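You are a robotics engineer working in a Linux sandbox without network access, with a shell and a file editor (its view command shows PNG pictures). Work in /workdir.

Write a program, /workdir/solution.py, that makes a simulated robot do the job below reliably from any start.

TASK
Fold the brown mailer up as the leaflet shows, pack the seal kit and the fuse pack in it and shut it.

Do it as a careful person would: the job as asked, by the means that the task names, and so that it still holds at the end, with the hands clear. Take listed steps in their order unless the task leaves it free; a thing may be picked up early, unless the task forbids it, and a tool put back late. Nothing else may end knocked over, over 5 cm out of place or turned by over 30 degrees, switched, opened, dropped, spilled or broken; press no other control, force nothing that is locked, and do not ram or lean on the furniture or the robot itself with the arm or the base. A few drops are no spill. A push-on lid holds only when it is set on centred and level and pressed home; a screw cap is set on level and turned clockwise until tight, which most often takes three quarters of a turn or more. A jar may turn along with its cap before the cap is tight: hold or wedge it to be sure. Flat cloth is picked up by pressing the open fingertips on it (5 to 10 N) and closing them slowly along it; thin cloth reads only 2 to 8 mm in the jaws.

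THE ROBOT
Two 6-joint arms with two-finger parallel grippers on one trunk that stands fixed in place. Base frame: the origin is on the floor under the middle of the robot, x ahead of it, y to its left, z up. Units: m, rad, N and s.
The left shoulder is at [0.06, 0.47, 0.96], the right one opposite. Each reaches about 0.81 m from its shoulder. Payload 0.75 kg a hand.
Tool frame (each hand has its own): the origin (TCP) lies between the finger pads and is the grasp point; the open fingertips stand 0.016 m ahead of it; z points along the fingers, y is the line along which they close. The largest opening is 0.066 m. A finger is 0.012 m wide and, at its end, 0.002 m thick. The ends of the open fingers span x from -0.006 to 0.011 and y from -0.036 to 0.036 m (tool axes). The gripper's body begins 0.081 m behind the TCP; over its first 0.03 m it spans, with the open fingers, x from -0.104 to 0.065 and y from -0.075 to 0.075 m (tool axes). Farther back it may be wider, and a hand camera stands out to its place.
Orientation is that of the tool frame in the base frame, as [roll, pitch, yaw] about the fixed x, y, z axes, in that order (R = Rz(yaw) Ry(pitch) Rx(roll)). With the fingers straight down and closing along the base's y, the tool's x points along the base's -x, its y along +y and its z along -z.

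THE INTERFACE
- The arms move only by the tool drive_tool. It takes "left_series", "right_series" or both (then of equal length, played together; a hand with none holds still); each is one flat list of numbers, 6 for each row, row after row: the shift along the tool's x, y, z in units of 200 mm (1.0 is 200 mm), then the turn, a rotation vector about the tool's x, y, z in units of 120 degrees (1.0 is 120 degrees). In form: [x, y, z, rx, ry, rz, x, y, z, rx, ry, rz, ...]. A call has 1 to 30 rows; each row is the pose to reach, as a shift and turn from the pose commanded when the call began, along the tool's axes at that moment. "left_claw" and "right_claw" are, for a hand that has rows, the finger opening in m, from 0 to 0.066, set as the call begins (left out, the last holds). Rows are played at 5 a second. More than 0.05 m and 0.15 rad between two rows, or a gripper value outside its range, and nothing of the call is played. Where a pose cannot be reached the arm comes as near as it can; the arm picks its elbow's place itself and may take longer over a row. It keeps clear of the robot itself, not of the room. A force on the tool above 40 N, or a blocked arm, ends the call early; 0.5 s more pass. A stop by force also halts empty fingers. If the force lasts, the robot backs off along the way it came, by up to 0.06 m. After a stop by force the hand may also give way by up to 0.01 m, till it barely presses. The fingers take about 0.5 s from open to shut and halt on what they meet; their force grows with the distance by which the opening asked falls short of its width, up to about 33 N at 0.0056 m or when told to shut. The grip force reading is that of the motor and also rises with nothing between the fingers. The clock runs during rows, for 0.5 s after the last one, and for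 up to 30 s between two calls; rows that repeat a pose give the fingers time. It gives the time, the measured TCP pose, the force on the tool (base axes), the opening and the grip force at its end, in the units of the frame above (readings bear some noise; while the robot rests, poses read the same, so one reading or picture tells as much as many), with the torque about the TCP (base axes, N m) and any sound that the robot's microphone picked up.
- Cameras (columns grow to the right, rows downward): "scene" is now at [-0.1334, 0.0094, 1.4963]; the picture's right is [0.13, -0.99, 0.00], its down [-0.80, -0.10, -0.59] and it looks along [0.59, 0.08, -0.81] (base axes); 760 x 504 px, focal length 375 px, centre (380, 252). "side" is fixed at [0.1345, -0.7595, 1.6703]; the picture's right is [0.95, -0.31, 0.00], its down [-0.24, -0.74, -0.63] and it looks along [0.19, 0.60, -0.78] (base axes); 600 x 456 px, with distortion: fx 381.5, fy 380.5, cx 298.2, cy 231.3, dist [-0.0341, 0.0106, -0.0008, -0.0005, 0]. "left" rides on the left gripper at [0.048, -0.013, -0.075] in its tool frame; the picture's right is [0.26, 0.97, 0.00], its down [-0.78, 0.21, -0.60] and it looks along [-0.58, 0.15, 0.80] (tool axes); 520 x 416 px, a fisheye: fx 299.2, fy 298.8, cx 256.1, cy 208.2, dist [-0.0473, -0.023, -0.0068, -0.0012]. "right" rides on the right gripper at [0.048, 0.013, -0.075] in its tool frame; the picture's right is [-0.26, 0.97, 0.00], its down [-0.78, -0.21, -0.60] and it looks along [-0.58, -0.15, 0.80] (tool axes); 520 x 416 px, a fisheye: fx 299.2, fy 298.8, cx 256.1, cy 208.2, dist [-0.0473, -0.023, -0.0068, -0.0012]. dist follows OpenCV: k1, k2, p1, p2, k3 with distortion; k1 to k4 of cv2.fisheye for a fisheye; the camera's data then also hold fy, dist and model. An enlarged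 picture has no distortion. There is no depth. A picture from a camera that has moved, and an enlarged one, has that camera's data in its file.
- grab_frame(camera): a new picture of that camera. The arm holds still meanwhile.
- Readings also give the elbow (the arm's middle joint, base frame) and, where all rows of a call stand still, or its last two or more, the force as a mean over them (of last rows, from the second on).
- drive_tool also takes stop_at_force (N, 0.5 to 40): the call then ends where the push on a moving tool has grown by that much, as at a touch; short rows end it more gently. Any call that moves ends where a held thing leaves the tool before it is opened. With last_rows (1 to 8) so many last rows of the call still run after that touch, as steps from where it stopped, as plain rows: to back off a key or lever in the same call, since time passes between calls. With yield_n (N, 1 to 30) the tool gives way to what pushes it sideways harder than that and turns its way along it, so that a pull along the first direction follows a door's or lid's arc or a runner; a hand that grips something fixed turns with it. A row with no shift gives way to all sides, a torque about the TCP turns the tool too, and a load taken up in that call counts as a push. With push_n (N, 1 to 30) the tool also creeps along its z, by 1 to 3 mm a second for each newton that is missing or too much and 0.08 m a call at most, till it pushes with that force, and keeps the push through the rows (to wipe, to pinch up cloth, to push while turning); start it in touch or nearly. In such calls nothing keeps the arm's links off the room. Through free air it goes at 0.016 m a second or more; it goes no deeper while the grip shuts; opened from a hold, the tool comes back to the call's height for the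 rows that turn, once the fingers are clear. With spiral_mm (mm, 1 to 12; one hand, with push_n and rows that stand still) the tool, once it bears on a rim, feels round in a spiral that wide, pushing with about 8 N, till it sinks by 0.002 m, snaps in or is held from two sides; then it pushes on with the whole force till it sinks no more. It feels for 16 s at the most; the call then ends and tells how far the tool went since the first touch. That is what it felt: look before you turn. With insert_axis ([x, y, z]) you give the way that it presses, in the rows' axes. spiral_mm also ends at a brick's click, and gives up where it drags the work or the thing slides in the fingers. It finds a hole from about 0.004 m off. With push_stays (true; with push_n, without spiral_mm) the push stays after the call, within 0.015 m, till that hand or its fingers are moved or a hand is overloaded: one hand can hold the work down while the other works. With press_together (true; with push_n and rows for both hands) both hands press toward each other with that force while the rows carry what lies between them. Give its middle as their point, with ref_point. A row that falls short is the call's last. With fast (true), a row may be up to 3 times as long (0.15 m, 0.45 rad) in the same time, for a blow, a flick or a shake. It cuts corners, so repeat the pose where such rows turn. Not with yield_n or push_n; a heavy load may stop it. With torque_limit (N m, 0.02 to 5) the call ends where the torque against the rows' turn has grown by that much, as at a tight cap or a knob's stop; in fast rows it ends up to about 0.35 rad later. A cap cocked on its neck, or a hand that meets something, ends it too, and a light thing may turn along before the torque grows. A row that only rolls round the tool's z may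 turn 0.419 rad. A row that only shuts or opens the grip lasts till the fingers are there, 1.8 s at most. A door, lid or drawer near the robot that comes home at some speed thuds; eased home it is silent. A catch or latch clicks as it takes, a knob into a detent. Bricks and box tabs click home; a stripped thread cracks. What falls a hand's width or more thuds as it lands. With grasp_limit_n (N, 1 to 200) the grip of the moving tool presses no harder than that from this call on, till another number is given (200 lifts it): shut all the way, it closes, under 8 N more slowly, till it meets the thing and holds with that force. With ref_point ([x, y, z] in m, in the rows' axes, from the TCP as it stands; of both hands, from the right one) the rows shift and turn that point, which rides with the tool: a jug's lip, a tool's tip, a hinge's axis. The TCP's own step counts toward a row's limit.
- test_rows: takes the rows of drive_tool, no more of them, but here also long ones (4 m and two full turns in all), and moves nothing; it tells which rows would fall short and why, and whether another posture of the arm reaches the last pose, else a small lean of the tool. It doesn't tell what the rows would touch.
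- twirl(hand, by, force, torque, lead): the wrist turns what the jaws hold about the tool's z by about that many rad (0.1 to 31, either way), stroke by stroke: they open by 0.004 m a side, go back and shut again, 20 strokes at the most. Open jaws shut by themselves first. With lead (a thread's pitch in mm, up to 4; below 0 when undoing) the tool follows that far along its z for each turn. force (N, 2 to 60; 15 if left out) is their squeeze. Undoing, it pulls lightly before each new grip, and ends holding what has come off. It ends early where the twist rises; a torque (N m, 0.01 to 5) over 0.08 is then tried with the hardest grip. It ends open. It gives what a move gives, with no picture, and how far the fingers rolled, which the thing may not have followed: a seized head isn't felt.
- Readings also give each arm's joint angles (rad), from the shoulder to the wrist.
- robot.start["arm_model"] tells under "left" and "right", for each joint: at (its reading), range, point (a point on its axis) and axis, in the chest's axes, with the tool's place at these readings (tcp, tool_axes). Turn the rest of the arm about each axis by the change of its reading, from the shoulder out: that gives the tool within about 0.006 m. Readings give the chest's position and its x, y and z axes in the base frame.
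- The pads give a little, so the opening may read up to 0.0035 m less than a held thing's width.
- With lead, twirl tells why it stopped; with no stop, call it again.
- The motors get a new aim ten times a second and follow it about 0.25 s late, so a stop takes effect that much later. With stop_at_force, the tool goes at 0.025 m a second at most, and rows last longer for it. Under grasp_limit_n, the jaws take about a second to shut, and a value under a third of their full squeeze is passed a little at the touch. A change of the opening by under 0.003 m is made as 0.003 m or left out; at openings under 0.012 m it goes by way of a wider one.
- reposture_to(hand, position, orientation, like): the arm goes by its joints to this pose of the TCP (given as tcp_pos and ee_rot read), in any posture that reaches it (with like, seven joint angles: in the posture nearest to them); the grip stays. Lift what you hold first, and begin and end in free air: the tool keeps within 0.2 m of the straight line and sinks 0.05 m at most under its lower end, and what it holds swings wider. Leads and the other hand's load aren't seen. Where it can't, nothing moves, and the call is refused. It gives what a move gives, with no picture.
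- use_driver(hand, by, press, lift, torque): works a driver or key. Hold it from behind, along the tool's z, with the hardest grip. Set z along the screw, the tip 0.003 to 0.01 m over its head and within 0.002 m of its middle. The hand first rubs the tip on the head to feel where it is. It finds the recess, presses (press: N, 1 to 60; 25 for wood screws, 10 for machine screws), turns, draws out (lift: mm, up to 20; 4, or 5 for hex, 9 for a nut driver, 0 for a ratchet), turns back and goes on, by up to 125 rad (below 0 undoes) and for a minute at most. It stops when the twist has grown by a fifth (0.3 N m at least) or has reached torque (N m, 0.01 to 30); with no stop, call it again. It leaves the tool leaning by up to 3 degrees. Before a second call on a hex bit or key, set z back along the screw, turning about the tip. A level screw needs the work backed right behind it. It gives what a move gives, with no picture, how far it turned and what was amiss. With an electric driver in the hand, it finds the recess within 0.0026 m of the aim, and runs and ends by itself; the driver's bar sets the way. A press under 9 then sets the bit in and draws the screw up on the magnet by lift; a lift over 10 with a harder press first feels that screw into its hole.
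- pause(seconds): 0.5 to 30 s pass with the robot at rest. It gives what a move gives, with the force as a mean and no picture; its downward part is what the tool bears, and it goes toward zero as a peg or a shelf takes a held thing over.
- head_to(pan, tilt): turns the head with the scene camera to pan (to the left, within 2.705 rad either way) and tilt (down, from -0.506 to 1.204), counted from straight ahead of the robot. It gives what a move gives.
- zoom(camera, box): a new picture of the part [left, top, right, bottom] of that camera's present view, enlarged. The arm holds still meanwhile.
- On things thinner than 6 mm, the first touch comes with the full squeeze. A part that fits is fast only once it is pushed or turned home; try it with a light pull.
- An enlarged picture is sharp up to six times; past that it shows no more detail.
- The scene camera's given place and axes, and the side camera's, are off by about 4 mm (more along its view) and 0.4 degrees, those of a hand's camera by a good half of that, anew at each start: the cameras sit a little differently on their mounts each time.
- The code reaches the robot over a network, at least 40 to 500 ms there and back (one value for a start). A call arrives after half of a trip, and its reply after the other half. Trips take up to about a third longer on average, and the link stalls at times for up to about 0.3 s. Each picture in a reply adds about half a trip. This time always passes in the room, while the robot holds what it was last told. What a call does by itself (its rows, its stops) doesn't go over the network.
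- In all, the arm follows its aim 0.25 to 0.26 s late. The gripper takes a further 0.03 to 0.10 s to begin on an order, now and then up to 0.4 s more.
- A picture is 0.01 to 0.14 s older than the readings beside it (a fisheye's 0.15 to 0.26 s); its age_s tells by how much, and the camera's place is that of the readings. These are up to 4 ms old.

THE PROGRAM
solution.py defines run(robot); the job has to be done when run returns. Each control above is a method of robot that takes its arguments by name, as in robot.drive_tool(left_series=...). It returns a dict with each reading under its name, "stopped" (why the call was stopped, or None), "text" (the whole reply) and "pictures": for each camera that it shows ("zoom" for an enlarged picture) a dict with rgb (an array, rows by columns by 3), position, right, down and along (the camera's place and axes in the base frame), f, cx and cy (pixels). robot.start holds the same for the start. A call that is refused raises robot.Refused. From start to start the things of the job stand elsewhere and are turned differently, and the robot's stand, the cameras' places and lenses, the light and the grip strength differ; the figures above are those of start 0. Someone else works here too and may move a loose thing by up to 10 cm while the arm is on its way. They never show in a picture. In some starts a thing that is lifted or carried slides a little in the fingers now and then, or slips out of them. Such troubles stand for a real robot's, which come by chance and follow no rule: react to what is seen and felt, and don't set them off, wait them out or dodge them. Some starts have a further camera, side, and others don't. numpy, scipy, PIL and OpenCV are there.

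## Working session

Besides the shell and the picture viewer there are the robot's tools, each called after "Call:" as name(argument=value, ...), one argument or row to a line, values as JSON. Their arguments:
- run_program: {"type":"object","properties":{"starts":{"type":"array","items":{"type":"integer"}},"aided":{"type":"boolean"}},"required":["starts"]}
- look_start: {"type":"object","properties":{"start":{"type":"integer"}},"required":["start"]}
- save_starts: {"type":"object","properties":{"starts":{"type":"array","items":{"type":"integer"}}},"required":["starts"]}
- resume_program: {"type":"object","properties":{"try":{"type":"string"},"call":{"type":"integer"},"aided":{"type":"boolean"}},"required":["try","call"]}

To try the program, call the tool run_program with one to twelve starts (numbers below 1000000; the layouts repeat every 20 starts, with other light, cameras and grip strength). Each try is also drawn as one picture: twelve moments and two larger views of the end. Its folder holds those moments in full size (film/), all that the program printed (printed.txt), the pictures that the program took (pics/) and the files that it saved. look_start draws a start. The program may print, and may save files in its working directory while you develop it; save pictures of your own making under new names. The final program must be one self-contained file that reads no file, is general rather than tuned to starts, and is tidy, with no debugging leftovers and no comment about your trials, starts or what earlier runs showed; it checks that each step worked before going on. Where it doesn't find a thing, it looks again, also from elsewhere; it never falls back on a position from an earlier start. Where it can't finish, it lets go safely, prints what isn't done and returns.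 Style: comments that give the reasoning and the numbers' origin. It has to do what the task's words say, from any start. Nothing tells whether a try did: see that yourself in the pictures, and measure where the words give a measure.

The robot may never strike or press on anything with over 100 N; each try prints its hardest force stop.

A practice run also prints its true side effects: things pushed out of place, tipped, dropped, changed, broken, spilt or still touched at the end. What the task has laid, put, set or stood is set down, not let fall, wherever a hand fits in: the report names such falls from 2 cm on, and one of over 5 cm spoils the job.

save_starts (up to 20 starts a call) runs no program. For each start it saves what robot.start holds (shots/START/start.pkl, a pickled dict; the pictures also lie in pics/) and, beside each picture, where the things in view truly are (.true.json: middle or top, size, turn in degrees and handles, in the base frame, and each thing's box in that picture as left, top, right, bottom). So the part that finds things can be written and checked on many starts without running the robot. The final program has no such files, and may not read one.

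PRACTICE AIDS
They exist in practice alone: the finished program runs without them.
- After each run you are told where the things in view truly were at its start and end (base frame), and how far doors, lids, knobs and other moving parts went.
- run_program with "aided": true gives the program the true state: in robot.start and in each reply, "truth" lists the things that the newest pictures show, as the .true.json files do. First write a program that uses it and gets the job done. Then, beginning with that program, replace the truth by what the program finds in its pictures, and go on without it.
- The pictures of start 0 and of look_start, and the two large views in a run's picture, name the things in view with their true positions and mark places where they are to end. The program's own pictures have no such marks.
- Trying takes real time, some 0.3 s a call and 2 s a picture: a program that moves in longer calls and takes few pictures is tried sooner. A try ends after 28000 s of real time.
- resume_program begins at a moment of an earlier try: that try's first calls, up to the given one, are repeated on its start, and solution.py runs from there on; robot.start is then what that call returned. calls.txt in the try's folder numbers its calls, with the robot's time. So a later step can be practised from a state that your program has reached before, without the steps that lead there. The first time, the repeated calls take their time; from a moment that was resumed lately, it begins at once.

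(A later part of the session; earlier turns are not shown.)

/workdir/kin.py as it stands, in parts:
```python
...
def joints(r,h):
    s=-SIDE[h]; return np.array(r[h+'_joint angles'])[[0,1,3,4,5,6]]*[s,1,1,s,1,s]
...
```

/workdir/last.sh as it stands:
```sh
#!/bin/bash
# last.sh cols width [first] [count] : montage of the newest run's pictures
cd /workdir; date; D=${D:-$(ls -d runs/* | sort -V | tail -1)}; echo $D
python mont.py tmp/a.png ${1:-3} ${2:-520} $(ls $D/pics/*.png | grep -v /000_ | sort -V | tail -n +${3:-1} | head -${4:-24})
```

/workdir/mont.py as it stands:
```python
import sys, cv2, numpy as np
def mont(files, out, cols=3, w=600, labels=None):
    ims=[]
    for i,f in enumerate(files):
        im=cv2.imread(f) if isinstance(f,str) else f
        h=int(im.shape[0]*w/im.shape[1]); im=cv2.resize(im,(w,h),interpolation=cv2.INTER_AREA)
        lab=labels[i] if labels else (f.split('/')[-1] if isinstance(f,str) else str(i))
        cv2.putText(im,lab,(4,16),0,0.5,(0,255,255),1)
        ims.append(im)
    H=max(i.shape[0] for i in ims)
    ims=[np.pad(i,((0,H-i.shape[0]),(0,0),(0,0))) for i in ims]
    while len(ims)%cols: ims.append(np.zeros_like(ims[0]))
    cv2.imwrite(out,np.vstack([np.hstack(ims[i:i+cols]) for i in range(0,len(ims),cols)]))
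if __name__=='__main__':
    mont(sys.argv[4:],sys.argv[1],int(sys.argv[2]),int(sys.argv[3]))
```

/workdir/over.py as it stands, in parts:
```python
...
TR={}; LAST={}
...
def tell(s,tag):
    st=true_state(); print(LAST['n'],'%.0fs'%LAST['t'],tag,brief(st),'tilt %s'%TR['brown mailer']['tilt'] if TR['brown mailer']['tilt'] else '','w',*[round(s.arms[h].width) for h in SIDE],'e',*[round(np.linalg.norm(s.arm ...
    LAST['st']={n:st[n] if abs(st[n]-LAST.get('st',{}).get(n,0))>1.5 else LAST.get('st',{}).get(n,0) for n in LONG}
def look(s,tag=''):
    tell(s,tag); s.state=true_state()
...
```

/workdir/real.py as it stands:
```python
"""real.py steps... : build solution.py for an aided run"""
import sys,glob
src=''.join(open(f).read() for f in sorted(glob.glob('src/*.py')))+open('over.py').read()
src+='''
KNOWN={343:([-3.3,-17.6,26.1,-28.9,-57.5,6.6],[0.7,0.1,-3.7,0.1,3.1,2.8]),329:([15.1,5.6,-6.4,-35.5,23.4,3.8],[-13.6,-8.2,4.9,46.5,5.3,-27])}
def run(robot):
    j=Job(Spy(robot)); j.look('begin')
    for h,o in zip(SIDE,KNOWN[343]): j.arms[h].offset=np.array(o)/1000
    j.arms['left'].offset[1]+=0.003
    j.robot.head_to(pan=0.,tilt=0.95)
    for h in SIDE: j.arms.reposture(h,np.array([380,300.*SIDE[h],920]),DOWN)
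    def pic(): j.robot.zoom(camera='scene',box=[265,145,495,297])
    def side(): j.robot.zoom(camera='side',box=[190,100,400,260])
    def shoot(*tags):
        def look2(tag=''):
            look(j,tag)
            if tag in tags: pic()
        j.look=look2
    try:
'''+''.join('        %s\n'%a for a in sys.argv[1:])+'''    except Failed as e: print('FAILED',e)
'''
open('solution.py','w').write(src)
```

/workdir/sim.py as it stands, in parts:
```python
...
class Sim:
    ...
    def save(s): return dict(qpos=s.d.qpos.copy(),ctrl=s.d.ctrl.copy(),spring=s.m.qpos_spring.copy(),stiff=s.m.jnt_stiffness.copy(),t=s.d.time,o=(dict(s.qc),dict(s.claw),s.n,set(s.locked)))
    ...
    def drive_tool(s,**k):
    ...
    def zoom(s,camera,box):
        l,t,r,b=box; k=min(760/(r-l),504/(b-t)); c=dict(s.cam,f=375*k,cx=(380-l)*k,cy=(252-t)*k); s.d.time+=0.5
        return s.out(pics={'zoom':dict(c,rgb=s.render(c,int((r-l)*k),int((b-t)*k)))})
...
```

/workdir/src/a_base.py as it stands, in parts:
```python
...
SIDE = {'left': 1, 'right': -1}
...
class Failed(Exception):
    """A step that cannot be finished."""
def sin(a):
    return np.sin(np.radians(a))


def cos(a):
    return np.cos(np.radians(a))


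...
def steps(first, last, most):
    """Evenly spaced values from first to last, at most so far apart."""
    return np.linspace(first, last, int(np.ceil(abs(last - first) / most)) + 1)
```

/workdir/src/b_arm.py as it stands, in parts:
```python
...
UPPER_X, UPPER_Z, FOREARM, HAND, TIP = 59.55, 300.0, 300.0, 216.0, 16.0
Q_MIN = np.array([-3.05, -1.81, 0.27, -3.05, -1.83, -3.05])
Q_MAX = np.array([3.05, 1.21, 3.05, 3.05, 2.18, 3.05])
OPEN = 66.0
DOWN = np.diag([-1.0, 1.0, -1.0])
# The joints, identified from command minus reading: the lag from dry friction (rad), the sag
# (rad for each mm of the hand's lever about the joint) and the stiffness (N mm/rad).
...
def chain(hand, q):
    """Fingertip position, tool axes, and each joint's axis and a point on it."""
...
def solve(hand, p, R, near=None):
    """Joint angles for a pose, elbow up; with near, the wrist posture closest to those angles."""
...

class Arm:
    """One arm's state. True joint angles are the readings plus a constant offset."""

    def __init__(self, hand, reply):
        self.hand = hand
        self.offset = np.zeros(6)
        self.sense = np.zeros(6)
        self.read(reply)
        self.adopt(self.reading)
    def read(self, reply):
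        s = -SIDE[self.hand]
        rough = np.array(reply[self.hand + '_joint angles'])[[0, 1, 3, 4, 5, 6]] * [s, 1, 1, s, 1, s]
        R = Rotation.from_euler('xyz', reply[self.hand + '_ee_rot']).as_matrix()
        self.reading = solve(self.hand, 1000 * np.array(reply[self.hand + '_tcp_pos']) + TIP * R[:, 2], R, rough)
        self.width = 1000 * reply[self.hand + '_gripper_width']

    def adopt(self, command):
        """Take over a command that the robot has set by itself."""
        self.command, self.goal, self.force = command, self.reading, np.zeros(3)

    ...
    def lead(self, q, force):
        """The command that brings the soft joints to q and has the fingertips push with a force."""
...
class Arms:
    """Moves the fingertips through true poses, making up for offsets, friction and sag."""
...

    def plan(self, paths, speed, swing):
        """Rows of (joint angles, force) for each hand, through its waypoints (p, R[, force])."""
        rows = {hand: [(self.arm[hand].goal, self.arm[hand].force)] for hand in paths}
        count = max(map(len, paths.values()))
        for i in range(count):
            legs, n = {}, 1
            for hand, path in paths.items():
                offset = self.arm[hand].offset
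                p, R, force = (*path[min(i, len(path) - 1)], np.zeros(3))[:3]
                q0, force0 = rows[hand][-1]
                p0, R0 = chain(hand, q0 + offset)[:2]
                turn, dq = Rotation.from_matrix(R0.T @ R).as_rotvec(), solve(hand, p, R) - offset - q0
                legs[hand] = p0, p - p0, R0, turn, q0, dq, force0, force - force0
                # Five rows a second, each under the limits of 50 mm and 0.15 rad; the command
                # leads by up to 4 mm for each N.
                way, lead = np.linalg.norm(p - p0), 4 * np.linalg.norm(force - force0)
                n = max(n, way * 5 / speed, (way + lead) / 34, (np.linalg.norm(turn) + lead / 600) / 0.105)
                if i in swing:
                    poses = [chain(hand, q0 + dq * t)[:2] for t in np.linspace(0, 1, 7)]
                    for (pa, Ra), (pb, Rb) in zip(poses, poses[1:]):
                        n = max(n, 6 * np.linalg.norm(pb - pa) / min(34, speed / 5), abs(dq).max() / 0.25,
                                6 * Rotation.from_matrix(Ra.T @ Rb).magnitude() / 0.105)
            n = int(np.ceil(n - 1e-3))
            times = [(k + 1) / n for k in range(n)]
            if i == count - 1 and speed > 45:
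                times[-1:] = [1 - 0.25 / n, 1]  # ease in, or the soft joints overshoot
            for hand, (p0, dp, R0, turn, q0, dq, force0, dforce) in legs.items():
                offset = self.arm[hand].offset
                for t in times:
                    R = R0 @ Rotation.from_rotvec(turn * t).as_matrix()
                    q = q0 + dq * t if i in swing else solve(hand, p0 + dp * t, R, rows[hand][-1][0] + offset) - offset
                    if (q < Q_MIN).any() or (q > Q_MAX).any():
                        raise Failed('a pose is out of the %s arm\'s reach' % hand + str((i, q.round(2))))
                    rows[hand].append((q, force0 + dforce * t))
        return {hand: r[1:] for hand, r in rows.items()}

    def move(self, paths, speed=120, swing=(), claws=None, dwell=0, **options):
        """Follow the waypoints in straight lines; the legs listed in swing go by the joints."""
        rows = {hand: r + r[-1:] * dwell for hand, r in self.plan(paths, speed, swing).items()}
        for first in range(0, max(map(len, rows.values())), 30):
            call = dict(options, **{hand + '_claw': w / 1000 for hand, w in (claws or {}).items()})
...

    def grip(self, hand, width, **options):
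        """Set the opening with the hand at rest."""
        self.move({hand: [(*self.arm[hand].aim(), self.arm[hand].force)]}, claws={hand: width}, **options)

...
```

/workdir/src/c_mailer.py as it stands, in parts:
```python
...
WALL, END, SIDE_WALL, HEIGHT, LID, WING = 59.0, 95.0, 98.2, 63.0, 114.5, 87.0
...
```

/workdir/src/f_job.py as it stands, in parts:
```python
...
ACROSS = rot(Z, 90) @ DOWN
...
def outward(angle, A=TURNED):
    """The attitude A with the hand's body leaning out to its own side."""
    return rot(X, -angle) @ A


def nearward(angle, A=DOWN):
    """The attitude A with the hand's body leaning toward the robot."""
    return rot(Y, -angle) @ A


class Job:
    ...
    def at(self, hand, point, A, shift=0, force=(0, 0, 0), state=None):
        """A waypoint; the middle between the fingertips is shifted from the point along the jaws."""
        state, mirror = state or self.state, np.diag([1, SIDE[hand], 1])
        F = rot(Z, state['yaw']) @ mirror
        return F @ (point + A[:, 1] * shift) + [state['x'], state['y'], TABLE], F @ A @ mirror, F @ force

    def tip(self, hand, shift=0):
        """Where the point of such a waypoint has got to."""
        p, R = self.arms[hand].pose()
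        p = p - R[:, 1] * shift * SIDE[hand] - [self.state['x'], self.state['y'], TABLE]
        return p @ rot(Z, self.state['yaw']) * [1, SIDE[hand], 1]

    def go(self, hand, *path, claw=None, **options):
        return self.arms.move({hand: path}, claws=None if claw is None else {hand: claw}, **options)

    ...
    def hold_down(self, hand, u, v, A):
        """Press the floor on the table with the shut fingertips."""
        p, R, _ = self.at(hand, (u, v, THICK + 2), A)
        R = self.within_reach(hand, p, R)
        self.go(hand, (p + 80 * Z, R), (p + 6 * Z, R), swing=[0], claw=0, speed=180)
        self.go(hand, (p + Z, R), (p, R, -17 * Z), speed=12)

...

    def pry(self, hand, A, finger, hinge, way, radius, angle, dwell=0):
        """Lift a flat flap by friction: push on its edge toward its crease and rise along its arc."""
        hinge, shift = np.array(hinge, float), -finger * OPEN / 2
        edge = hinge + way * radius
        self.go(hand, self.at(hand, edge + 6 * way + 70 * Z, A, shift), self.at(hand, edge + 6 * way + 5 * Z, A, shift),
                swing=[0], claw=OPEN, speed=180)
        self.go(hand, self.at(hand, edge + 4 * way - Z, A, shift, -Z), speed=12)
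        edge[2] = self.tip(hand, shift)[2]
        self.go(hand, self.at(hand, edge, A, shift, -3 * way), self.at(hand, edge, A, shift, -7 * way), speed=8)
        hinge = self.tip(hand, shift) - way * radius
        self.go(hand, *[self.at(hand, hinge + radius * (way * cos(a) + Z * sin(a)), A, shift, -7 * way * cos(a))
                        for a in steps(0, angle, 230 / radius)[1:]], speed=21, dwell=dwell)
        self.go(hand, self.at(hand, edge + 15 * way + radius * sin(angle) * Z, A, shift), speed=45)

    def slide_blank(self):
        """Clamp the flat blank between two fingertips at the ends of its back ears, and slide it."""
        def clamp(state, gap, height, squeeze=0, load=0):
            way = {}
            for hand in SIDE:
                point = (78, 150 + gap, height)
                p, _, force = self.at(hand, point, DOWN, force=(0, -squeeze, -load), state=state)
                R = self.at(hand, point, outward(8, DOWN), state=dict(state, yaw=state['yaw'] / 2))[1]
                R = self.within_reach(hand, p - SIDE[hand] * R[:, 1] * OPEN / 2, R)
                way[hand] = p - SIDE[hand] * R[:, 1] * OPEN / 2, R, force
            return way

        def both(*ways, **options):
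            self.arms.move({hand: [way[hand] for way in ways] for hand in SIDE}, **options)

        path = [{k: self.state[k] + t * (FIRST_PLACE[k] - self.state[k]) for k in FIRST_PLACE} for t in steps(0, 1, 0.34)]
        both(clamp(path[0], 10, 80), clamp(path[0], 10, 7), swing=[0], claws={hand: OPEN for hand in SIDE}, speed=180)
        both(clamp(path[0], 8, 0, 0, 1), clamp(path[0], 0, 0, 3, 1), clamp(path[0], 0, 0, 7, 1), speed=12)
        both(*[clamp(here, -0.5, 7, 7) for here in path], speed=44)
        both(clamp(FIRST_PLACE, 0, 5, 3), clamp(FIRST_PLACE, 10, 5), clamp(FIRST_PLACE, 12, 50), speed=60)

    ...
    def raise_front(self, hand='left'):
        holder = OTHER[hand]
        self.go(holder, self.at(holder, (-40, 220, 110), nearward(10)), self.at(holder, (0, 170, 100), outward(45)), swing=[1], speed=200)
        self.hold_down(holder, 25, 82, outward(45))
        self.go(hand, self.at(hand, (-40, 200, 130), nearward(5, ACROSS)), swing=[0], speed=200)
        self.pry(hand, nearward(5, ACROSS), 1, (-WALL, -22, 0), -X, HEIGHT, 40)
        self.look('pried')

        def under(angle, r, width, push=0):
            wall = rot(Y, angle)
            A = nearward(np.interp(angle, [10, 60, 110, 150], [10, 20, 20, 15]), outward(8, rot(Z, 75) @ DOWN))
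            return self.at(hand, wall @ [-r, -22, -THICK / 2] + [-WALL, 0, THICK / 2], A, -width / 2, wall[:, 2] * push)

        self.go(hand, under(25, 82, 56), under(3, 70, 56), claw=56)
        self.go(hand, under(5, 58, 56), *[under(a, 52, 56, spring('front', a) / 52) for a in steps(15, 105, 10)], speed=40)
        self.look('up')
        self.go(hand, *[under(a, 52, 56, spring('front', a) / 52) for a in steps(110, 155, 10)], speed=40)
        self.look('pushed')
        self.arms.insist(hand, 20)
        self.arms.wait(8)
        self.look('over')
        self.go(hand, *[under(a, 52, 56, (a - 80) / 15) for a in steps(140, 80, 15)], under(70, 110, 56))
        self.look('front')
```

Call:
resume_program(
  try="023_start6",
  call=40,
  aided=true,
)

```text
start 6: the program ran to its end; ended at 136 s after 23 calls; force stops 0; side effects: spares mailer is still touched; picture: runs/024_start6/film.png
truly, at the start (base frame, m): brown mailer middle [0.343, -0.005, 0.741], turned -83.0 degrees; seal kit middle [0.539, 0.279, 0.749], turned 55.0 degrees; brown mailer inside top [0.347, -0.004, 0.743], turned -83.0 degrees; fuse pack middle [0.5, -0.23, 0.749], turned -88.0 degrees; brown mailer left outer wall middle [0.327, 0.124, 0.741], turned to -0.0 degrees (shut 90.0, open 0.0); brown mailer left wall top middle [0.323, 0.159, 0.741], turned to 0.0 degrees (shut 90.0, open 0.0); brown mailer left inner wall middle [0.318, 0.193, 0.741], turned to 0.0 degrees (shut 90.0, open 0.0); brown mailer left back ear middle [0.416, 0.126, 0.741], turned to 0.0 degrees (shut 90.0, open 0.0); brown mailer left front ear middle [0.239, 0.104, 0.741], turned to -0.0 degrees (shut 90.0, open 0.0); brown mailer back wall middle [0.433, 0.006, 0.741],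 turned to -0.0 degrees (shut 90.0, open 0.0); brown mailer front wall middle [0.253, -0.016, 0.741], turned to 0.0 degrees (shut 90.0, open 0.0); brown mailer left lid wing middle [0.508, 0.127, 0.741], turned to 0.0 degrees (shut 90.0, open 0.0); brown mailer lid middle [0.521, 0.017, 0.741], turned to -0.0 degrees (shut 90.0, open 0.0); brown mailer right outer wall middle [0.359, -0.134, 0.741], turned to -0.0 degrees (shut 90.0, open 0.0); brown mailer right back ear middle [0.446, -0.114, 0.741], turned to 0.0 degrees (shut 90.0, open 0.0); brown mailer right front ear middle [0.269, -0.136, 0.741], turned to -0.0 degrees (shut 90.0, open 0.0)
truly, at the end (base frame, m): brown mailer middle [0.412, 0.002, 0.741], turned -95.0 degrees; seal kit middle [0.539, 0.279, 0.749], turned 55.0 degrees; brown mailer inside top [0.416, 0.002, 0.743], turned -95.0 degrees; fuse pack middle [0.5, -0.23, 0.749], turned -88.0 degrees; brown mailer right outer wall middle [0.402, -0.128, 0.742], turned to 0.0 degrees (shut 90.0, open 0.0); brown mailer front wall middle [0.322, 0.009, 0.742], turned to 0.4 degrees (shut 90.0, open 0.0); brown mailer right back ear middle [0.472, -0.124, 0.77], turned to -13.2 degrees (shut 90.0, open 0.0); brown mailer right wall top middle [0.399, -0.162, 0.742], turned to -0.0 degrees (shut 90.0, open 0.0); brown mailer right front ear middle [0.314, -0.112, 0.742], turned to 0.1 degrees (shut 90.0, open 0.0); brown mailer back wall middle [0.476, -0.003, 0.773], turned to 80.9 degrees (shut 90.0, open 0.0); brown mailer right inner wall middle [0.396, -0.196, 0.742], turned to 0.0 degrees (shut 90.0, open 0.0); brown mailer right lid wing middle [0.502, -0.116, 0.853], turned to -1.3 degrees (shut 90.0, open 0.0); brown mailer lid middle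 [0.51, -0.006, 0.853], turned to -21.9 degrees (shut 90.0, open 0.0); brown mailer left front ear middle [0.333, 0.13, 0.742], turned to 0.8 degrees (shut 90.0, open 0.0); brown mailer left outer wall middle [0.423, 0.132, 0.742], turned to -0.0 degrees (shut 90.0, open 0.0); brown mailer left back ear middle [0.485, 0.118, 0.771], turned to -0.0 degrees (shut 90.0, open 0.0)
truly, parts that move: brown mailer left outer wall turns from 90 (shut) to 0 (open) degrees: -0 at the start, -0 to 0.7 on the way, -0 at the end; brown mailer left wall top turns from 90 (shut) to 0 (open) degrees: 0 at the start, 0 to 0 on the way, 0 at the end; brown mailer left inner wall turns from 90 (shut) to 0 (open) degrees: 0 at the start, 0 to 0 on the way, -0 at the end; brown mailer left back ear turns from 90 (shut) to 0 (open) degrees: 0 at the start, -25 to 55.9 on the way, -0 at the end; brown mailer left front ear turns from 90 (shut) to 0 (open) degrees: -0 at the start, -0 to 0.8 on the way, 0.8 at the end; brown mailer back wall turns from 90 (shut) to 0 (open) degrees: -0 at the start, -0 to 146.6 on the way, 80.9 at the end; brown mailer front wall turns from 90 (shut) to 0 (open) degrees: 0 at the start, 0 to 7.2 on the way, 0.4 at the end; brown mailer left lid wing turns from 90 (shut) to 0 (open) degrees: 0 at the start, -2.8 to 0 on the way, -1.1 at the end
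0 94s begin 403 1 0.0 | back=82 lid=-22 rbe=-13  w 30 0 e 0 0
    8 left [-129.   -21.     5.6] e [-1.   0.8  0.8] 403 1 0.0 | 
    9 left [-126.   -21.5    0. ] e [-0.1  0.3  1.1] 403 1 0.0 | 
    10 left [-1.185e+02 -1.970e+01  1.000e-01] e [3.4 1.5 0.9] 403 1 0.0 | 
    11 left [-117.6  -18.1    6. ] e [-0.1  0.5 -4.1] 404 1 -0.6 | front=6
    12 left [-137.3  -23.4    9.4] e [-0.3 -1.5 -1.4] 404 1 -0.9 | 
    14 left [-126.1   33.     4.2] e [ 1.9  3.  -0.7] 404 1 -0.9 | 
    15 left [-1.255e+02  3.140e+01  1.000e-01] e [0.5 1.2 1.2] 404 1 -0.9 | 
    16 left [-116.8   31.6   -0. ] e [5.1 0.6 0.5] 405 1 -0.9 | 
    17 left [-108.1   38.7    5.8] e [ 7.7  6.1 -4.2] 412 2 -4.4 | front=6
    18 left [-138.2   30.1   10.4] e [-1.2 -0.1 -0.6] 412 2 -4.4 | 
    19 left [-130.1  -23.1    4.7] e [-2.1 -1.2 -0.2] 412 2 -4.4 | 
    20 left [-1.268e+02 -2.350e+01 -1.000e-01] e [-0.8 -1.7  1. ] 412 2 -4.4 | 
    21 left [-112.3  -19.6    0.2] e [9.5 1.7 1.4] 412 2 -4.4 | 
    22 left [-111.8  -19.8    7.7] e [-0.7 -1.6 -2.4] 412 2 -4.7 | front=7
    23 left [-138.   -24.1    9.9] e [-1.1 -2.3 -0.8] 412 2 -4.7 |
```

```bash
cd /workdir; cat >> over.py <<'E'
np.set_printoptions(suppress=True)
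E
cat > tmp/x.py <<'E'
j.go('right', j.at('right', (0, 170, 100), outward(45)), swing=[0], speed=200); j.hold_down('right', 25, 82, outward(45))
h='left'
for lean in (5,10):
    A=nearward(lean,ACROSS); W=lambda u,z,f=(0,0,0):j.at(h,np.array([u,-30,z]),A,-33,f)
    j.look(); j.go(h,W(-128,60),W(-128,5),swing=[0],claw=66,speed=180); j.go(h,W(-126,-1,-Z),speed=12); print(j.tip(h,-33).round(1))
    for F in (0,1,2,3,4,5,7,9,7,5,3,1):
        j.go(h,W(-122,0,F*X),speed=8); print(F,j.tip(h,-33).round(1),round(j.arms[h].width,1),TR['front wall']['now'],TR['brown mailer']['centre'][0])
        if F in (2,9): j.robot.zoom(camera=h,box=[330,150,450,250]); j.robot.zoom(camera=h,box=[80,190,200,290])
    j.go(h,W(-135,0.5),W(-135,20))
E
sed -i "s/for a in sys.argv\[1:\])/for x in sys.argv[1:] for a in (open(x).read().splitlines() if x.endswith('.py') else [x]))/" real.py; python real.py tmp/x.py
```

```text
(no output)
```

Call:
resume_program(
  try="023_start6",
  call=40,
  aided=true,
)

```text
start 6: the program ran to its end; ended at 146 s after 45 calls; force stops 0; side effects: spares mailer is still touched; picture: runs/025_start6/film.png
truly, at the start (base frame, m): brown mailer middle [0.343, -0.005, 0.741], turned -83.0 degrees; seal kit middle [0.539, 0.279, 0.749], turned 55.0 degrees; brown mailer inside top [0.347, -0.004, 0.743], turned -83.0 degrees; fuse pack middle [0.5, -0.23, 0.749], turned -88.0 degrees; brown mailer left outer wall middle [0.327, 0.124, 0.741], turned to -0.0 degrees (shut 90.0, open 0.0); brown mailer left wall top middle [0.323, 0.159, 0.741], turned to 0.0 degrees (shut 90.0, open 0.0); brown mailer left inner wall middle [0.318, 0.193, 0.741], turned to 0.0 degrees (shut 90.0, open 0.0); brown mailer left back ear middle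 [0.416, 0.126, 0.741], turned to 0.0 degrees (shut 90.0, open 0.0); brown mailer left front ear middle [0.239, 0.104, 0.741], turned to -0.0 degrees (shut 90.0, open 0.0); brown mailer back wall middle [0.433, 0.006, 0.741], turned to -0.0 degrees (shut 90.0, open 0.0); brown mailer front wall middle [0.253, -0.016, 0.741], turned to 0.0 degrees (shut 90.0, open 0.0); brown mailer left lid wing middle [0.508, 0.127, 0.741], turned to 0.0 degrees (shut 90.0, open 0.0); brown mailer lid middle [0.521, 0.017, 0.741], turned to -0.0 degrees (shut 90.0, open 0.0); brown mailer right outer wall middle [0.359, -0.134, 0.741], turned to -0.0 degrees (shut 90.0, open 0.0); brown mailer right back ear middle [0.446, -0.114, 0.741], turned to 0.0 degrees (shut 90.0, open 0.0); brown mailer right front ear middle [0.269, -0.136, 0.741], turned to -0.0 degrees (shut 90.0, open 0.0)
truly, at the end (base frame, m): brown mailer middle [0.403, 0.001, 0.741], turned -90.0 degrees; seal kit middle [0.539, 0.279, 0.749], turned 55.0 degrees; brown mailer inside top [0.407, 0.001, 0.743], turned -90.0 degrees; fuse pack middle [0.5, -0.23, 0.749], turned -88.0 degrees; brown mailer right outer wall middle [0.403, -0.129, 0.742], turned to 0.0 degrees (shut 90.0, open 0.0); brown mailer front wall middle [0.313, 0.001, 0.742], turned to 0.0 degrees (shut 90.0, open 0.0); brown mailer right back ear middle [0.472, -0.119, 0.771], turned to -13.2 degrees (shut 90.0, open 0.0); brown mailer right wall top middle [0.403, -0.164, 0.742], turned to -0.0 degrees (shut 90.0, open 0.0); brown mailer right front ear middle [0.314, -0.12, 0.742], turned to 0.1 degrees (shut 90.0, open 0.0); brown mailer back wall middle [0.467, 0.001, 0.773], turned to 82.1 degrees (shut 90.0, open 0.0); brown mailer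 right inner wall middle [0.403, -0.198, 0.742], turned to 0.0 degrees (shut 90.0, open 0.0); brown mailer right lid wing middle [0.5, -0.109, 0.854], turned to -1.3 degrees (shut 90.0, open 0.0); brown mailer lid middle [0.499, 0.001, 0.854], turned to -21.9 degrees (shut 90.0, open 0.0); brown mailer left front ear middle [0.314, 0.122, 0.742], turned to 0.8 degrees (shut 90.0, open 0.0); brown mailer left outer wall middle [0.403, 0.131, 0.742], turned to 0.0 degrees (shut 90.0, open 0.0); brown mailer left back ear middle [0.466, 0.122, 0.771], turned to -0.0 degrees (shut 90.0, open 0.0)
truly, parts that move: brown mailer left outer wall turns from 90 (shut) to 0 (open) degrees: -0 at the start, -0 to -0 on the way, 0 at the end; brown mailer left wall top turns from 90 (shut) to 0 (open) degrees: 0 at the start, 0 to 0 on the way, 0 at the end; brown mailer left inner wall turns from 90 (shut) to 0 (open) degrees: 0 at the start, 0 to 0 on the way, -0 at the end; brown mailer left back ear turns from 90 (shut) to 0 (open) degrees: 0 at the start, 0 to 0 on the way, -0 at the end; brown mailer left front ear turns from 90 (shut) to 0 (open) degrees: -0 at the start, -0 to 0.8 on the way, 0.8 at the end; brown mailer back wall turns from 90 (shut) to 0 (open) degrees: -0 at the start, -0 to 82.2 on the way, 82.1 at the end; brown mailer front wall turns from 90 (shut) to 0 (open) degrees: 0 at the start, 0 to 0.1 on the way, 0 at the end; brown mailer left lid wing turns from 90 (shut) to 0 (open) degrees: 0 at the start, -1.1 to 0 on the way, -1.1 at the end
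0 94s begin 403 1 0.0 | back=82 lid=-22 rbe=-13  w 30 0 e 0 0
7 111s  403 1 0.0 |   w 30 0 e 0 2
[-125.4  -31.4    0.6]
0 [-122.1  -30.     0.9] 66.1 0.1 0.403
1 [-119.1  -28.9    1. ] 66.1 0.1 0.403
2 [-119.   -28.8    1.1] 66.1 0.1 0.403
3 [-118.8  -29.     0.8] 66.1 -0.0 0.403
4 [-118.8  -29.     0.7] 66.1 0.1 0.403
5 [-118.7  -29.1    0.5] 66.1 -0.0 0.403
7 [-118.5  -29.6    0.7] 66.1 -0.0 0.403
9 [-118.4  -30.     0.7] 66.1 -0.0 0.403
7 [-118.3  -29.8    0.7] 66.1 -0.0 0.403
5 [-118.6  -29.2    0.4] 66.1 0.1 0.403
3 [-118.5  -29.5    0.3] 66.1 -0.0 0.403
1 [-118.8  -30.1    0.5] 66.1 0.0 0.403
26 130s  403 1 0.0 |   w 66 0 e 5 2
[-125.5  -30.8   -0.2]
0 [-125.5  -31.    -0.2] 66.1 0.0 0.403
1 [-118.8  -28.4    0.6] 66.1 0.0 0.403
2 [-118.9  -29.     0.9] 66.1 0.0 0.403
3 [-118.7  -29.4    0.8] 66.1 -0.0 0.403
4 [-118.7  -30.     0.8] 66.1 0.0 0.403
5 [-118.5  -30.1    0.7] 66.1 -0.0 0.403
7 [-118.4  -30.     0.9] 66.1 0.1 0.403
9 [-118.4  -30.3    0.5] 66.1 -0.0 0.403
7 [-118.3  -30.     0.6] 66.1 -0.0 0.403
5 [-118.6  -30.1    0.4] 66.1 -0.0 0.403
3 [-118.6  -30.     0.2] 66.1 -0.0 0.403
1 [-118.7  -29.8    0.3] 66.1 -0.0 0.403
```

```bash
cd /workdir; ./last.sh 4 400
```

```text
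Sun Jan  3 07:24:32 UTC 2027
runs/025_start6
```

View /workdir/tmp/a.png

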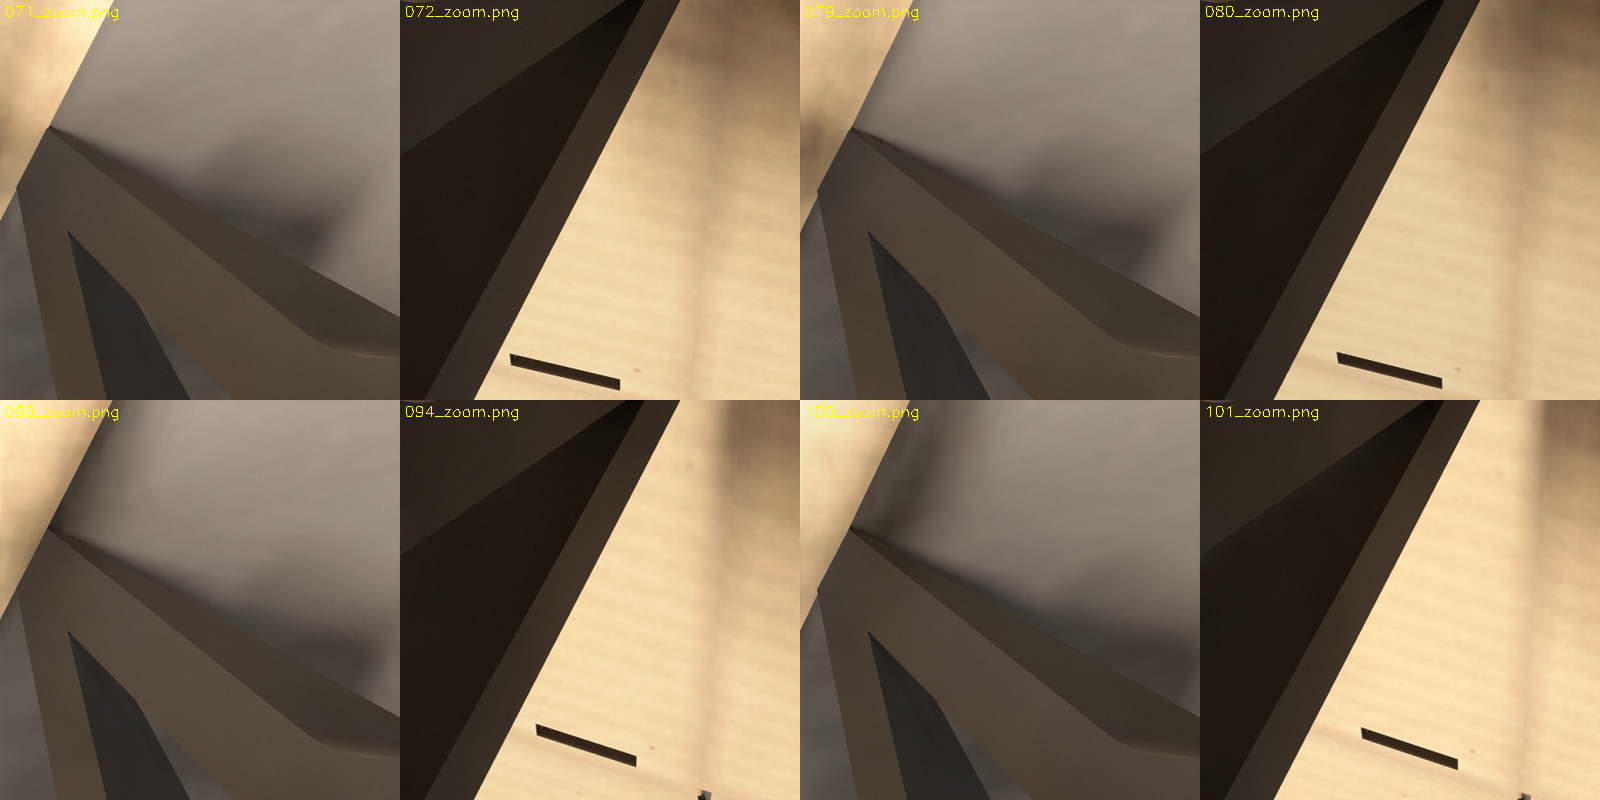

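```bash
cd /workdir; python - <<'E'
s=open('src/f_job.py').read()
a=s.index("    def pry("); b=s.index("    def slide_blank")
s=s[:a]+'''    def pry(self, hand, A, finger, hinge, way, radius, angle, dwell=0):
        """Lift a flat flap by friction: push on its edge toward its crease and rise along its arc."""
        hinge, shift = np.array(hinge, float), -finger * OPEN / 2
        edge = hinge + way * radius

        def to(point, inward=0, down=0):
            return self.at(hand, point, A, shift, -inward * way - down * Z)

        self.go(hand, to(edge + 7 * way + 70 * Z), to(edge + 7 * way + 5 * Z), swing=[0], claw=OPEN, speed=180)
        self.go(hand, to(edge + 5 * way - Z, 0, 2), speed=12)
        edge[2] = self.tip(hand, shift)[2]
        self.go(hand, to(edge + 0.5 * Z, 1), to(edge, 3, 1), to(edge, 5, 3), to(edge, 7, 3), speed=8)
        edge = self.tip(hand, shift)
        self.go(hand, *[to(edge + z * Z, 7) for z in (0.3, 0.6, 1, 2)],
                *[to(edge + radius * (way * (cos(a) - 1) + Z * sin(a)), 7 * cos(a)) for a in steps(0, angle, 230 / radius)[1:]], speed=21, dwell=dwell)
        reached = self.tip(hand, shift)
        self.tell('  z0 %.1f dz %.1f short %.1f' % (edge[2], reached[2] - edge[2], radius - np.hypot((reached - edge) @ way + radius, reached[2] - edge[2])))
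        self.go(hand, to(edge + 15 * way + radius * sin(angle) * Z), speed=45)

'''+s[b:]
s=s.replace("nearward(5, ACROSS), 1, (-WALL, -22, 0)","nearward(6, ACROSS), 1, (-WALL, -55, 0)")
open('src/f_job.py','w').write(s)
E
cat > tmp/x.py <<'E'
j.go('right', j.at('right', (0, 170, 100), outward(45)), swing=[0], speed=200); j.hold_down('right', 25, 82, outward(45))
for lean,v in ((6,-55),(4,-40),(10,-55),(6,-22)):
    j.look(); j.pry('left', nearward(lean, ACROSS), 1, (-WALL, v, 0), -X, HEIGHT, 12)
j.look(); j.pry('left', nearward(6, ACROSS), 1, (-WALL, -55, 0), -X, HEIGHT, 40); j.look()
j.go('left', j.at('left', (-80, 200, 150), DOWN), swing=[0], speed=200)
for lean,u,a in ((6,0,5),(10,0,5),(6,10,10),(6,0,18)):
    j.pry('left', outward(lean), -1, (u, SIDE_WALL, 0), Y, 131, a, dwell=10*(a>10)); j.look()
pic()
E
python real.py tmp/x.py
```

```text
(no output)
```

Call:
resume_program(
  try="023_start6",
  call=40,
  aided=true,
)

```text
start 6: the program crashed; ended at 131 s after 18 calls; force stops 0; side effects: spares mailer is still touched; picture: runs/026_start6/film.png
truly, at the start (base frame, m): brown mailer middle [0.343, -0.005, 0.741], turned -83.0 degrees; seal kit middle [0.539, 0.279, 0.749], turned 55.0 degrees; brown mailer inside top [0.347, -0.004, 0.743], turned -83.0 degrees; fuse pack middle [0.5, -0.23, 0.749], turned -88.0 degrees; brown mailer left outer wall middle [0.327, 0.124, 0.741], turned to -0.0 degrees (shut 90.0, open 0.0); brown mailer left wall top middle [0.323, 0.159, 0.741], turned to 0.0 degrees (shut 90.0, open 0.0); brown mailer left inner wall middle [0.318, 0.193, 0.741], turned to 0.0 degrees (shut 90.0, open 0.0); brown mailer left back ear middle [0.416, 0.126, 0.741], turned to 0.0 degrees (shut 90.0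, open 0.0); brown mailer left front ear middle [0.239, 0.104, 0.741], turned to -0.0 degrees (shut 90.0, open 0.0); brown mailer back wall middle [0.433, 0.006, 0.741], turned to -0.0 degrees (shut 90.0, open 0.0); brown mailer front wall middle [0.253, -0.016, 0.741], turned to 0.0 degrees (shut 90.0, open 0.0); brown mailer left lid wing middle [0.508, 0.127, 0.741], turned to 0.0 degrees (shut 90.0, open 0.0); brown mailer lid middle [0.521, 0.017, 0.741], turned to -0.0 degrees (shut 90.0, open 0.0); brown mailer right outer wall middle [0.359, -0.134, 0.741], turned to -0.0 degrees (shut 90.0, open 0.0); brown mailer right back ear middle [0.446, -0.114, 0.741], turned to 0.0 degrees (shut 90.0, open 0.0); brown mailer right front ear middle [0.269, -0.136, 0.741], turned to -0.0 degrees (shut 90.0, open 0.0)
truly, at the end (base frame, m): brown mailer middle [0.403, 0.001, 0.741], turned -90.0 degrees; seal kit middle [0.539, 0.279, 0.749], turned 55.0 degrees; brown mailer inside top [0.407, 0.001, 0.743], turned -90.0 degrees; fuse pack middle [0.5, -0.23, 0.749], turned -88.0 degrees; brown mailer right outer wall middle [0.403, -0.129, 0.742], turned to 0.0 degrees (shut 90.0, open 0.0); brown mailer front wall middle [0.313, 0.001, 0.742], turned to -0.0 degrees (shut 90.0, open 0.0); brown mailer right back ear middle [0.472, -0.119, 0.771], turned to -13.2 degrees (shut 90.0, open 0.0); brown mailer right wall top middle [0.403, -0.164, 0.742], turned to -0.0 degrees (shut 90.0, open 0.0); brown mailer right front ear middle [0.314, -0.12, 0.742], turned to 0.1 degrees (shut 90.0, open 0.0); brown mailer back wall middle [0.467, 0.001, 0.773], turned to 82.2 degrees (shut 90.0, open 0.0); brown mailer right inner wall middle [0.403, -0.198, 0.742], turned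 to 0.0 degrees (shut 90.0, open 0.0); brown mailer right lid wing middle [0.5, -0.109, 0.854], turned to -1.3 degrees (shut 90.0, open 0.0); brown mailer lid middle [0.5, 0.001, 0.854], turned to -21.9 degrees (shut 90.0, open 0.0); brown mailer left front ear middle [0.314, 0.122, 0.742], turned to 0.8 degrees (shut 90.0, open 0.0); brown mailer left outer wall middle [0.404, 0.131, 0.742], turned to 0.0 degrees (shut 90.0, open 0.0); brown mailer left back ear middle [0.467, 0.122, 0.771], turned to -0.0 degrees (shut 90.0, open 0.0)
truly, parts that move: brown mailer left outer wall turns from 90 (shut) to 0 (open) degrees: -0 at the start, -0 to -0 on the way, 0 at the end; brown mailer left wall top turns from 90 (shut) to 0 (open) degrees: 0 at the start, 0 to 0 on the way, 0 at the end; brown mailer left inner wall turns from 90 (shut) to 0 (open) degrees: 0 at the start, 0 to 0 on the way, -0 at the end; brown mailer left back ear turns from 90 (shut) to 0 (open) degrees: 0 at the start, 0 to 0 on the way, -0 at the end; brown mailer left front ear turns from 90 (shut) to 0 (open) degrees: -0 at the start, -0 to 0.8 on the way, 0.8 at the end; brown mailer back wall turns from 90 (shut) to 0 (open) degrees: -0 at the start, -0 to 82.2 on the way, 82.2 at the end; brown mailer front wall turns from 90 (shut) to 0 (open) degrees: 0 at the start, 0 to 7.8 on the way, -0 at the end; brown mailer left lid wing turns from 90 (shut) to 0 (open) degrees: 0 at the start, -1.1 to 0 on the way, -1.1 at the end
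0 94s begin 403 1 0.0 | back=82 lid=-22 rbe=-13  w 30 0 e 0 0
7 111s  403 1 0.0 |   w 30 0 e 0 2
11 121s   z0 -0.2 dz 8.4 short -0.3 403 1 0.0 | front=8  w 66 0 e 4 2
12 122s  403 1 0.0 | front=-0  w 66 0 e 2 2
16 130s   z0 0.3 dz 7.9 short 0.2 403 1 0.0 | front=8  w 66 0 e 4 2
17 131s  403 1 0.0 | front=-0  w 66 0 e 4 2
Traceback (most recent call last):
  File "solution.py", line 522, in run
    j.look(); j.pry('left', nearward(lean, ACROSS), 1, (-WALL, v, 0), -X, HEIGHT, 12)
              ~~~~~^^^^^^^^^^^^^^^^^^^^^^^^^^^^^^^^^^^^^^^^^^^^^^^^^^^^^^^^^^^^^^^^^^
  File "solution.py", line 363, in pry
    self.go(hand, to(edge + 7 * way + 70 * Z), to(edge + 7 * way + 5 * Z), swing=[0], claw=OPEN, speed=180)
    ~~~~~~~^^^^^^^^^^^^^^^^^^^^^^^^^^^^^^^^^^^^^^^^^^^^^^^^^^^^^^^^^^^^^^^^^^^^^^^^^^^^^^^^^^^^^^^^^^^^^^^^
  File "solution.py", line 327, in go
    return self.arms.move({hand: path}, claws=None if claw is None else {hand: claw}, **options)
           ~~~~~~~~~~~~~~^^^^^^^^^^^^^^^^^^^^^^^^^^^^^^^^^^^^^^^^^^^^^^^^^^^^^^^^^^^^^^^^^^^^^^^
  File "solution.py", line 205, in move
    stopped = self.note(self.robot.drive_tool(**call))['stopped']
                        ~~~~~~~~~~~~~~~~~~~~~^^^^^^^^
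  File "solution.py", line 483, in <lambda>
    def __getattr__(s,n): return lambda **k:remember(getattr(s.r,n)(**k))
                                                     ~~~~~~~~~~~~~~^^^^^
Refused: row 3 steps farther than a row can; nothing moved
```

```bash
cd /workdir; python - <<'E'
s=open('src/b_arm.py').read()
a=s.index("    def plan("); b=s.index("    def grip(")
s=s[:a]+'''    def plan(self, paths, speed, swing):
        """Rows of (joint angles, force) for each hand, through its waypoints (p, R[, force])."""
        rows = {hand: [(self.arm[hand].goal, self.arm[hand].force)] for hand in paths}
        count = max(map(len, paths.values()))
        for i in range(count):
            legs, n = {}, 1
            for hand, path in paths.items():
                offset = self.arm[hand].offset
                p, R, force = (*path[min(i, len(path) - 1)], np.zeros(3))[:3]
                q0, force0 = rows[hand][-1]
                p0, R0 = chain(hand, q0 + offset)[:2]
                turn, dq = Rotation.from_matrix(R0.T @ R).as_rotvec(), solve(hand, p, R) - offset - q0
                legs[hand] = p0, p - p0, R0, turn, q0, dq, force0, force - force0
                n = max(n, np.linalg.norm(p - p0) * ROWS_PER_S / speed, np.linalg.norm(force - force0) / 6,
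                        abs(dq).max() / 0.25 if i in swing else np.linalg.norm(turn) / 0.12)
            n = int(np.ceil(n - 1e-3))
            times = [(k + 1) / n for k in range(n)]
            if i == count - 1 and speed > 45:
                times[-1:] = [1 - 0.25 / n, 1]  # ease in, or the soft joints overshoot
            for hand, (p0, dp, R0, turn, q0, dq, force0, dforce) in legs.items():
                offset = self.arm[hand].offset
                for t in times:
                    R = R0 @ Rotation.from_rotvec(turn * t).as_matrix()
                    q = q0 + dq * t if i in swing else solve(hand, p0 + dp * t, R, rows[hand][-1][0] + offset) - offset
                    if (q < Q_MIN).any() or (q > Q_MAX).any():
                        raise Failed('a pose is out of the %s arm\\'s reach' % hand + str((i, q.round(2))))
                    rows[hand].append((q, force0 + dforce * t))
        return {hand: r[1:] for hand, r in rows.items()}

    def move(self, paths, speed=120, swing=(), claws=None, dwell=0, **options):
        """Follow the waypoints in straight lines; the legs listed in swing go by the joints."""
        rows = self.plan(paths, speed, swing)
        commands = [{hand: self.arm[hand].command for hand in rows}]
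        for row in zip(*(r + r[-1:] * dwell for r in rows.values())):
            last, new = commands[-1], {hand: self.arm[hand].lead(*step) for hand, step in zip(rows, row)}
            # A row may go 50 mm and 8.6 degrees, a fast one farther.
            size = np.max([np.linalg.norm(step_between(hand, last[hand], new[hand]), axis=1) for hand in rows], axis=0)
            parts = steps(0, 1, 1 / max(1, *size / ((80, 18) if swing else (48, 8))))[1:]
            commands += [{hand: last[hand] + t * (new[hand] - last[hand]) for hand in rows} for t in parts]
        for first in range(1, len(commands), 30):
            call = dict(options, fast=bool(swing), **{hand + '_claw': w / 1000 for hand, w in (claws or {}).items()})
            for hand in rows:
                series = [step_between(hand, self.arm[hand].command, c[hand]) for c in commands[first:first + 30]]
                call[hand + '_series'] = (np.array(series) / [[200], [120]]).ravel().tolist()
                self.arm[hand].command = commands[first:first + 30][-1][hand]
            stopped = self.note(self.robot.drive_tool(**call))['stopped']
            if stopped:
                for arm in self.arm.values():
                    arm.adopt(arm.reading)
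                raise Failed(stopped)

'''+s[b:]
s=s.replace('''class Arm:''','''def step_between(hand, first, last):
    """The TCP's shift and turn from one set of joint angles to another, in the first one's tool axes."""
    (p0, R0), (p, R) = chain(hand, first)[:2], chain(hand, last)[:2]
    return (p - p0 - TIP * (R[:, 2] - R0[:, 2])) @ R0, Rotation.from_matrix(R0.T @ R).as_rotvec(degrees=True)


class Arm:''',1).replace("OPEN = 66.0\n","OPEN = 66.0\nROWS_PER_S = 5\n")
open('src/b_arm.py','w').write(s)
s=open('over.py').read()
s+='''
LOG=[]; note0=Arms.note
def note(s,reply):
    note0(s,reply); LOG.extend(np.r_[LAST['n'],SIDE[h],a.goal,a.sense,a.force,a.command,a.reading] for h,a in s.arm.items()); return reply
Arms.note=note
'''
open('over.py','w').write(s)
s=open('real.py').read()
s=s.replace("print('FAILED',e)\n","print('FAILED',e)\n    finally: np.save('log.npy',np.array(LOG))\n")
open('real.py','w').write(s)
E
sed -i 's/((6,-55),(4,-40),(10,-55),(6,-22))/((10,-55),)/' tmp/x.py; python loc.py 6 raise_back raise_front | tail -3; python real.py tmp/x.py
```

```text
16 144s over 421 -6 -1.7 | front=151 lfe=-69 rfe=-69  w 56 0 e 3 10
17 147s front 421 -5 -1.7 | front=89 lfe=-37 rfe=-37  w 56 0 e 0 9
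real 3s
```

Call:
resume_program(
  try="023_start6",
  call=40,
  aided=true,
)

```text
start 6: the program ran to its end; ended at 170 s after 38 calls; force stops 0; side effects: spares mailer is still touched; picture: runs/027_start6/film.png
truly, at the start (base frame, m): brown mailer middle [0.343, -0.005, 0.741], turned -83.0 degrees; seal kit middle [0.539, 0.279, 0.749], turned 55.0 degrees; brown mailer inside top [0.347, -0.004, 0.743], turned -83.0 degrees; fuse pack middle [0.5, -0.23, 0.749], turned -88.0 degrees; brown mailer left outer wall middle [0.327, 0.124, 0.741], turned to -0.0 degrees (shut 90.0, open 0.0); brown mailer left wall top middle [0.323, 0.159, 0.741], turned to 0.0 degrees (shut 90.0, open 0.0); brown mailer left inner wall middle [0.318, 0.193, 0.741], turned to 0.0 degrees (shut 90.0, open 0.0); brown mailer left back ear middle [0.416, 0.126, 0.741], turned to 0.0 degrees (shut 90.0, open 0.0); brown mailer left front ear middle [0.239, 0.104, 0.741], turned to -0.0 degrees (shut 90.0, open 0.0); brown mailer back wall middle [0.433, 0.006, 0.741], turned to -0.0 degrees (shut 90.0, open 0.0); brown mailer front wall middle [0.253, -0.016, 0.741], turned to 0.0 degrees (shut 90.0, open 0.0); brown mailer left lid wing middle [0.508, 0.127, 0.741], turned to 0.0 degrees (shut 90.0, open 0.0); brown mailer lid middle [0.521, 0.017, 0.741], turned to -0.0 degrees (shut 90.0, open 0.0); brown mailer right outer wall middle [0.359, -0.134, 0.741], turned to -0.0 degrees (shut 90.0, open 0.0); brown mailer right back ear middle [0.446, -0.114, 0.741], turned to 0.0 degrees (shut 90.0, open 0.0); brown mailer right front ear middle [0.269, -0.136, 0.741], turned to -0.0 degrees (shut 90.0, open 0.0)
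truly, at the end (base frame, m): brown mailer middle [0.403, 0.001, 0.741], turned -90.0 degrees; seal kit middle [0.539, 0.279, 0.749], turned 55.0 degrees; brown mailer inside top [0.407, 0.001, 0.743], turned -90.0 degrees; fuse pack middle [0.5, -0.23, 0.749], turned -88.0 degrees; brown mailer right outer wall middle [0.403, -0.129, 0.742], turned to 0.0 degrees (shut 90.0, open 0.0); brown mailer left inner wall middle [0.403, 0.199, 0.748], turned to 8.4 degrees (shut 90.0, open 0.0); brown mailer right back ear middle [0.472, -0.12, 0.771], turned to -13.2 degrees (shut 90.0, open 0.0); brown mailer left wall top middle [0.403, 0.166, 0.742], turned to 3.7 degrees (shut 90.0, open 0.0); brown mailer right wall top middle [0.403, -0.164, 0.742], turned to -0.0 degrees (shut 90.0, open 0.0); brown mailer left outer wall middle [0.403, 0.131, 0.741], turned to -0.0 degrees (shut 90.0, open 0.0); brown mailer back wall middle [0.467, 0.001, 0.773], turned to 82.1 degrees (shut 90.0, open 0.0); brown mailer right inner wall middle [0.403, -0.198, 0.742], turned to 0.0 degrees (shut 90.0, open 0.0); brown mailer left back ear middle [0.467, 0.122, 0.771], turned to -0.1 degrees (shut 90.0, open 0.0); brown mailer right front ear middle [0.314, -0.12, 0.742], turned to 0.1 degrees (shut 90.0, open 0.0); brown mailer right lid wing middle [0.5, -0.11, 0.854], turned to -1.3 degrees (shut 90.0, open 0.0); brown mailer left front ear middle [0.314, 0.122, 0.742], turned to 0.7 degrees (shut 90.0, open 0.0)
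truly, parts that move: brown mailer left outer wall turns from 90 (shut) to 0 (open) degrees: -0 at the start, -0 to 2.2 on the way, -0 at the end; brown mailer left wall top turns from 90 (shut) to 0 (open) degrees: 0 at the start, -0.4 to 18.2 on the way, 3.7 at the end; brown mailer left inner wall turns from 90 (shut) to 0 (open) degrees: 0 at the start, -0.1 to 26.4 on the way, 8.4 at the end; brown mailer left back ear turns from 90 (shut) to 0 (open) degrees: 0 at the start, -0.1 to 0 on the way, -0.1 at the end; brown mailer left front ear turns from 90 (shut) to 0 (open) degrees: -0 at the start, -0 to 0.8 on the way, 0.7 at the end; brown mailer back wall turns from 90 (shut) to 0 (open) degrees: -0 at the start, -0 to 82.2 on the way, 82.1 at the end; brown mailer front wall turns from 90 (shut) to 0 (open) degrees: 0 at the start, 0 to 0.1 on the way, 0 at the end; brown mailer left lid wing turns from 90 (shut) to 0 (open) degrees: 0 at the start, -1.1 to 0 on the way, -1.1 at the end
0 94s begin 403 1 0.0 | back=82 lid=-22 rbe=-13  w 30 0 e 0 0
6 108s  403 1 0.0 |   w 30 0 e 0 2
10 117s   z0 0.5 dz 12.2 short 10.6 403 1 0.0 |   w 66 0 e 11 2
11 118s  403 1 0.0 |   w 66 0 e 4 2
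15 126s   z0 0.1 dz 42.5 short 17.9 403 1 0.0 |   w 66 0 e 36 2
16 128s  403 1 0.0 |   w 66 0 e 2 2
21 140s   z0 0.8 dz 10.5 short 0.3 403 1 0.0 | lo=2 lt=3 li=3  w 66 0 e 1 2
22 141s  403 1 0.0 | lo=0 lt=1 li=1  w 66 0 e 3 2
26 148s   z0 0.8 dz 12.3 short 1.0 403 1 0.0 | lt=7 li=7  w 66 0 e 2 2
27 149s  403 1 0.0 | lt=1 li=1  w 66 0 e 2 2
31 157s   z0 0.7 dz 23.2 short 2.8 403 1 0.0 | lt=12 li=12  w 66 0 e 3 2
32 158s  403 1 0.0 | lt=-0 li=-0  w 66 0 e 1 2
36 168s   z0 0.5 dz 44.7 short 8.7 403 1 0.0 | lt=18 li=26  w 66 0 e 12 2
37 170s  403 1 0.0 | lt=4 li=8  w 66 0 e 2 2
```

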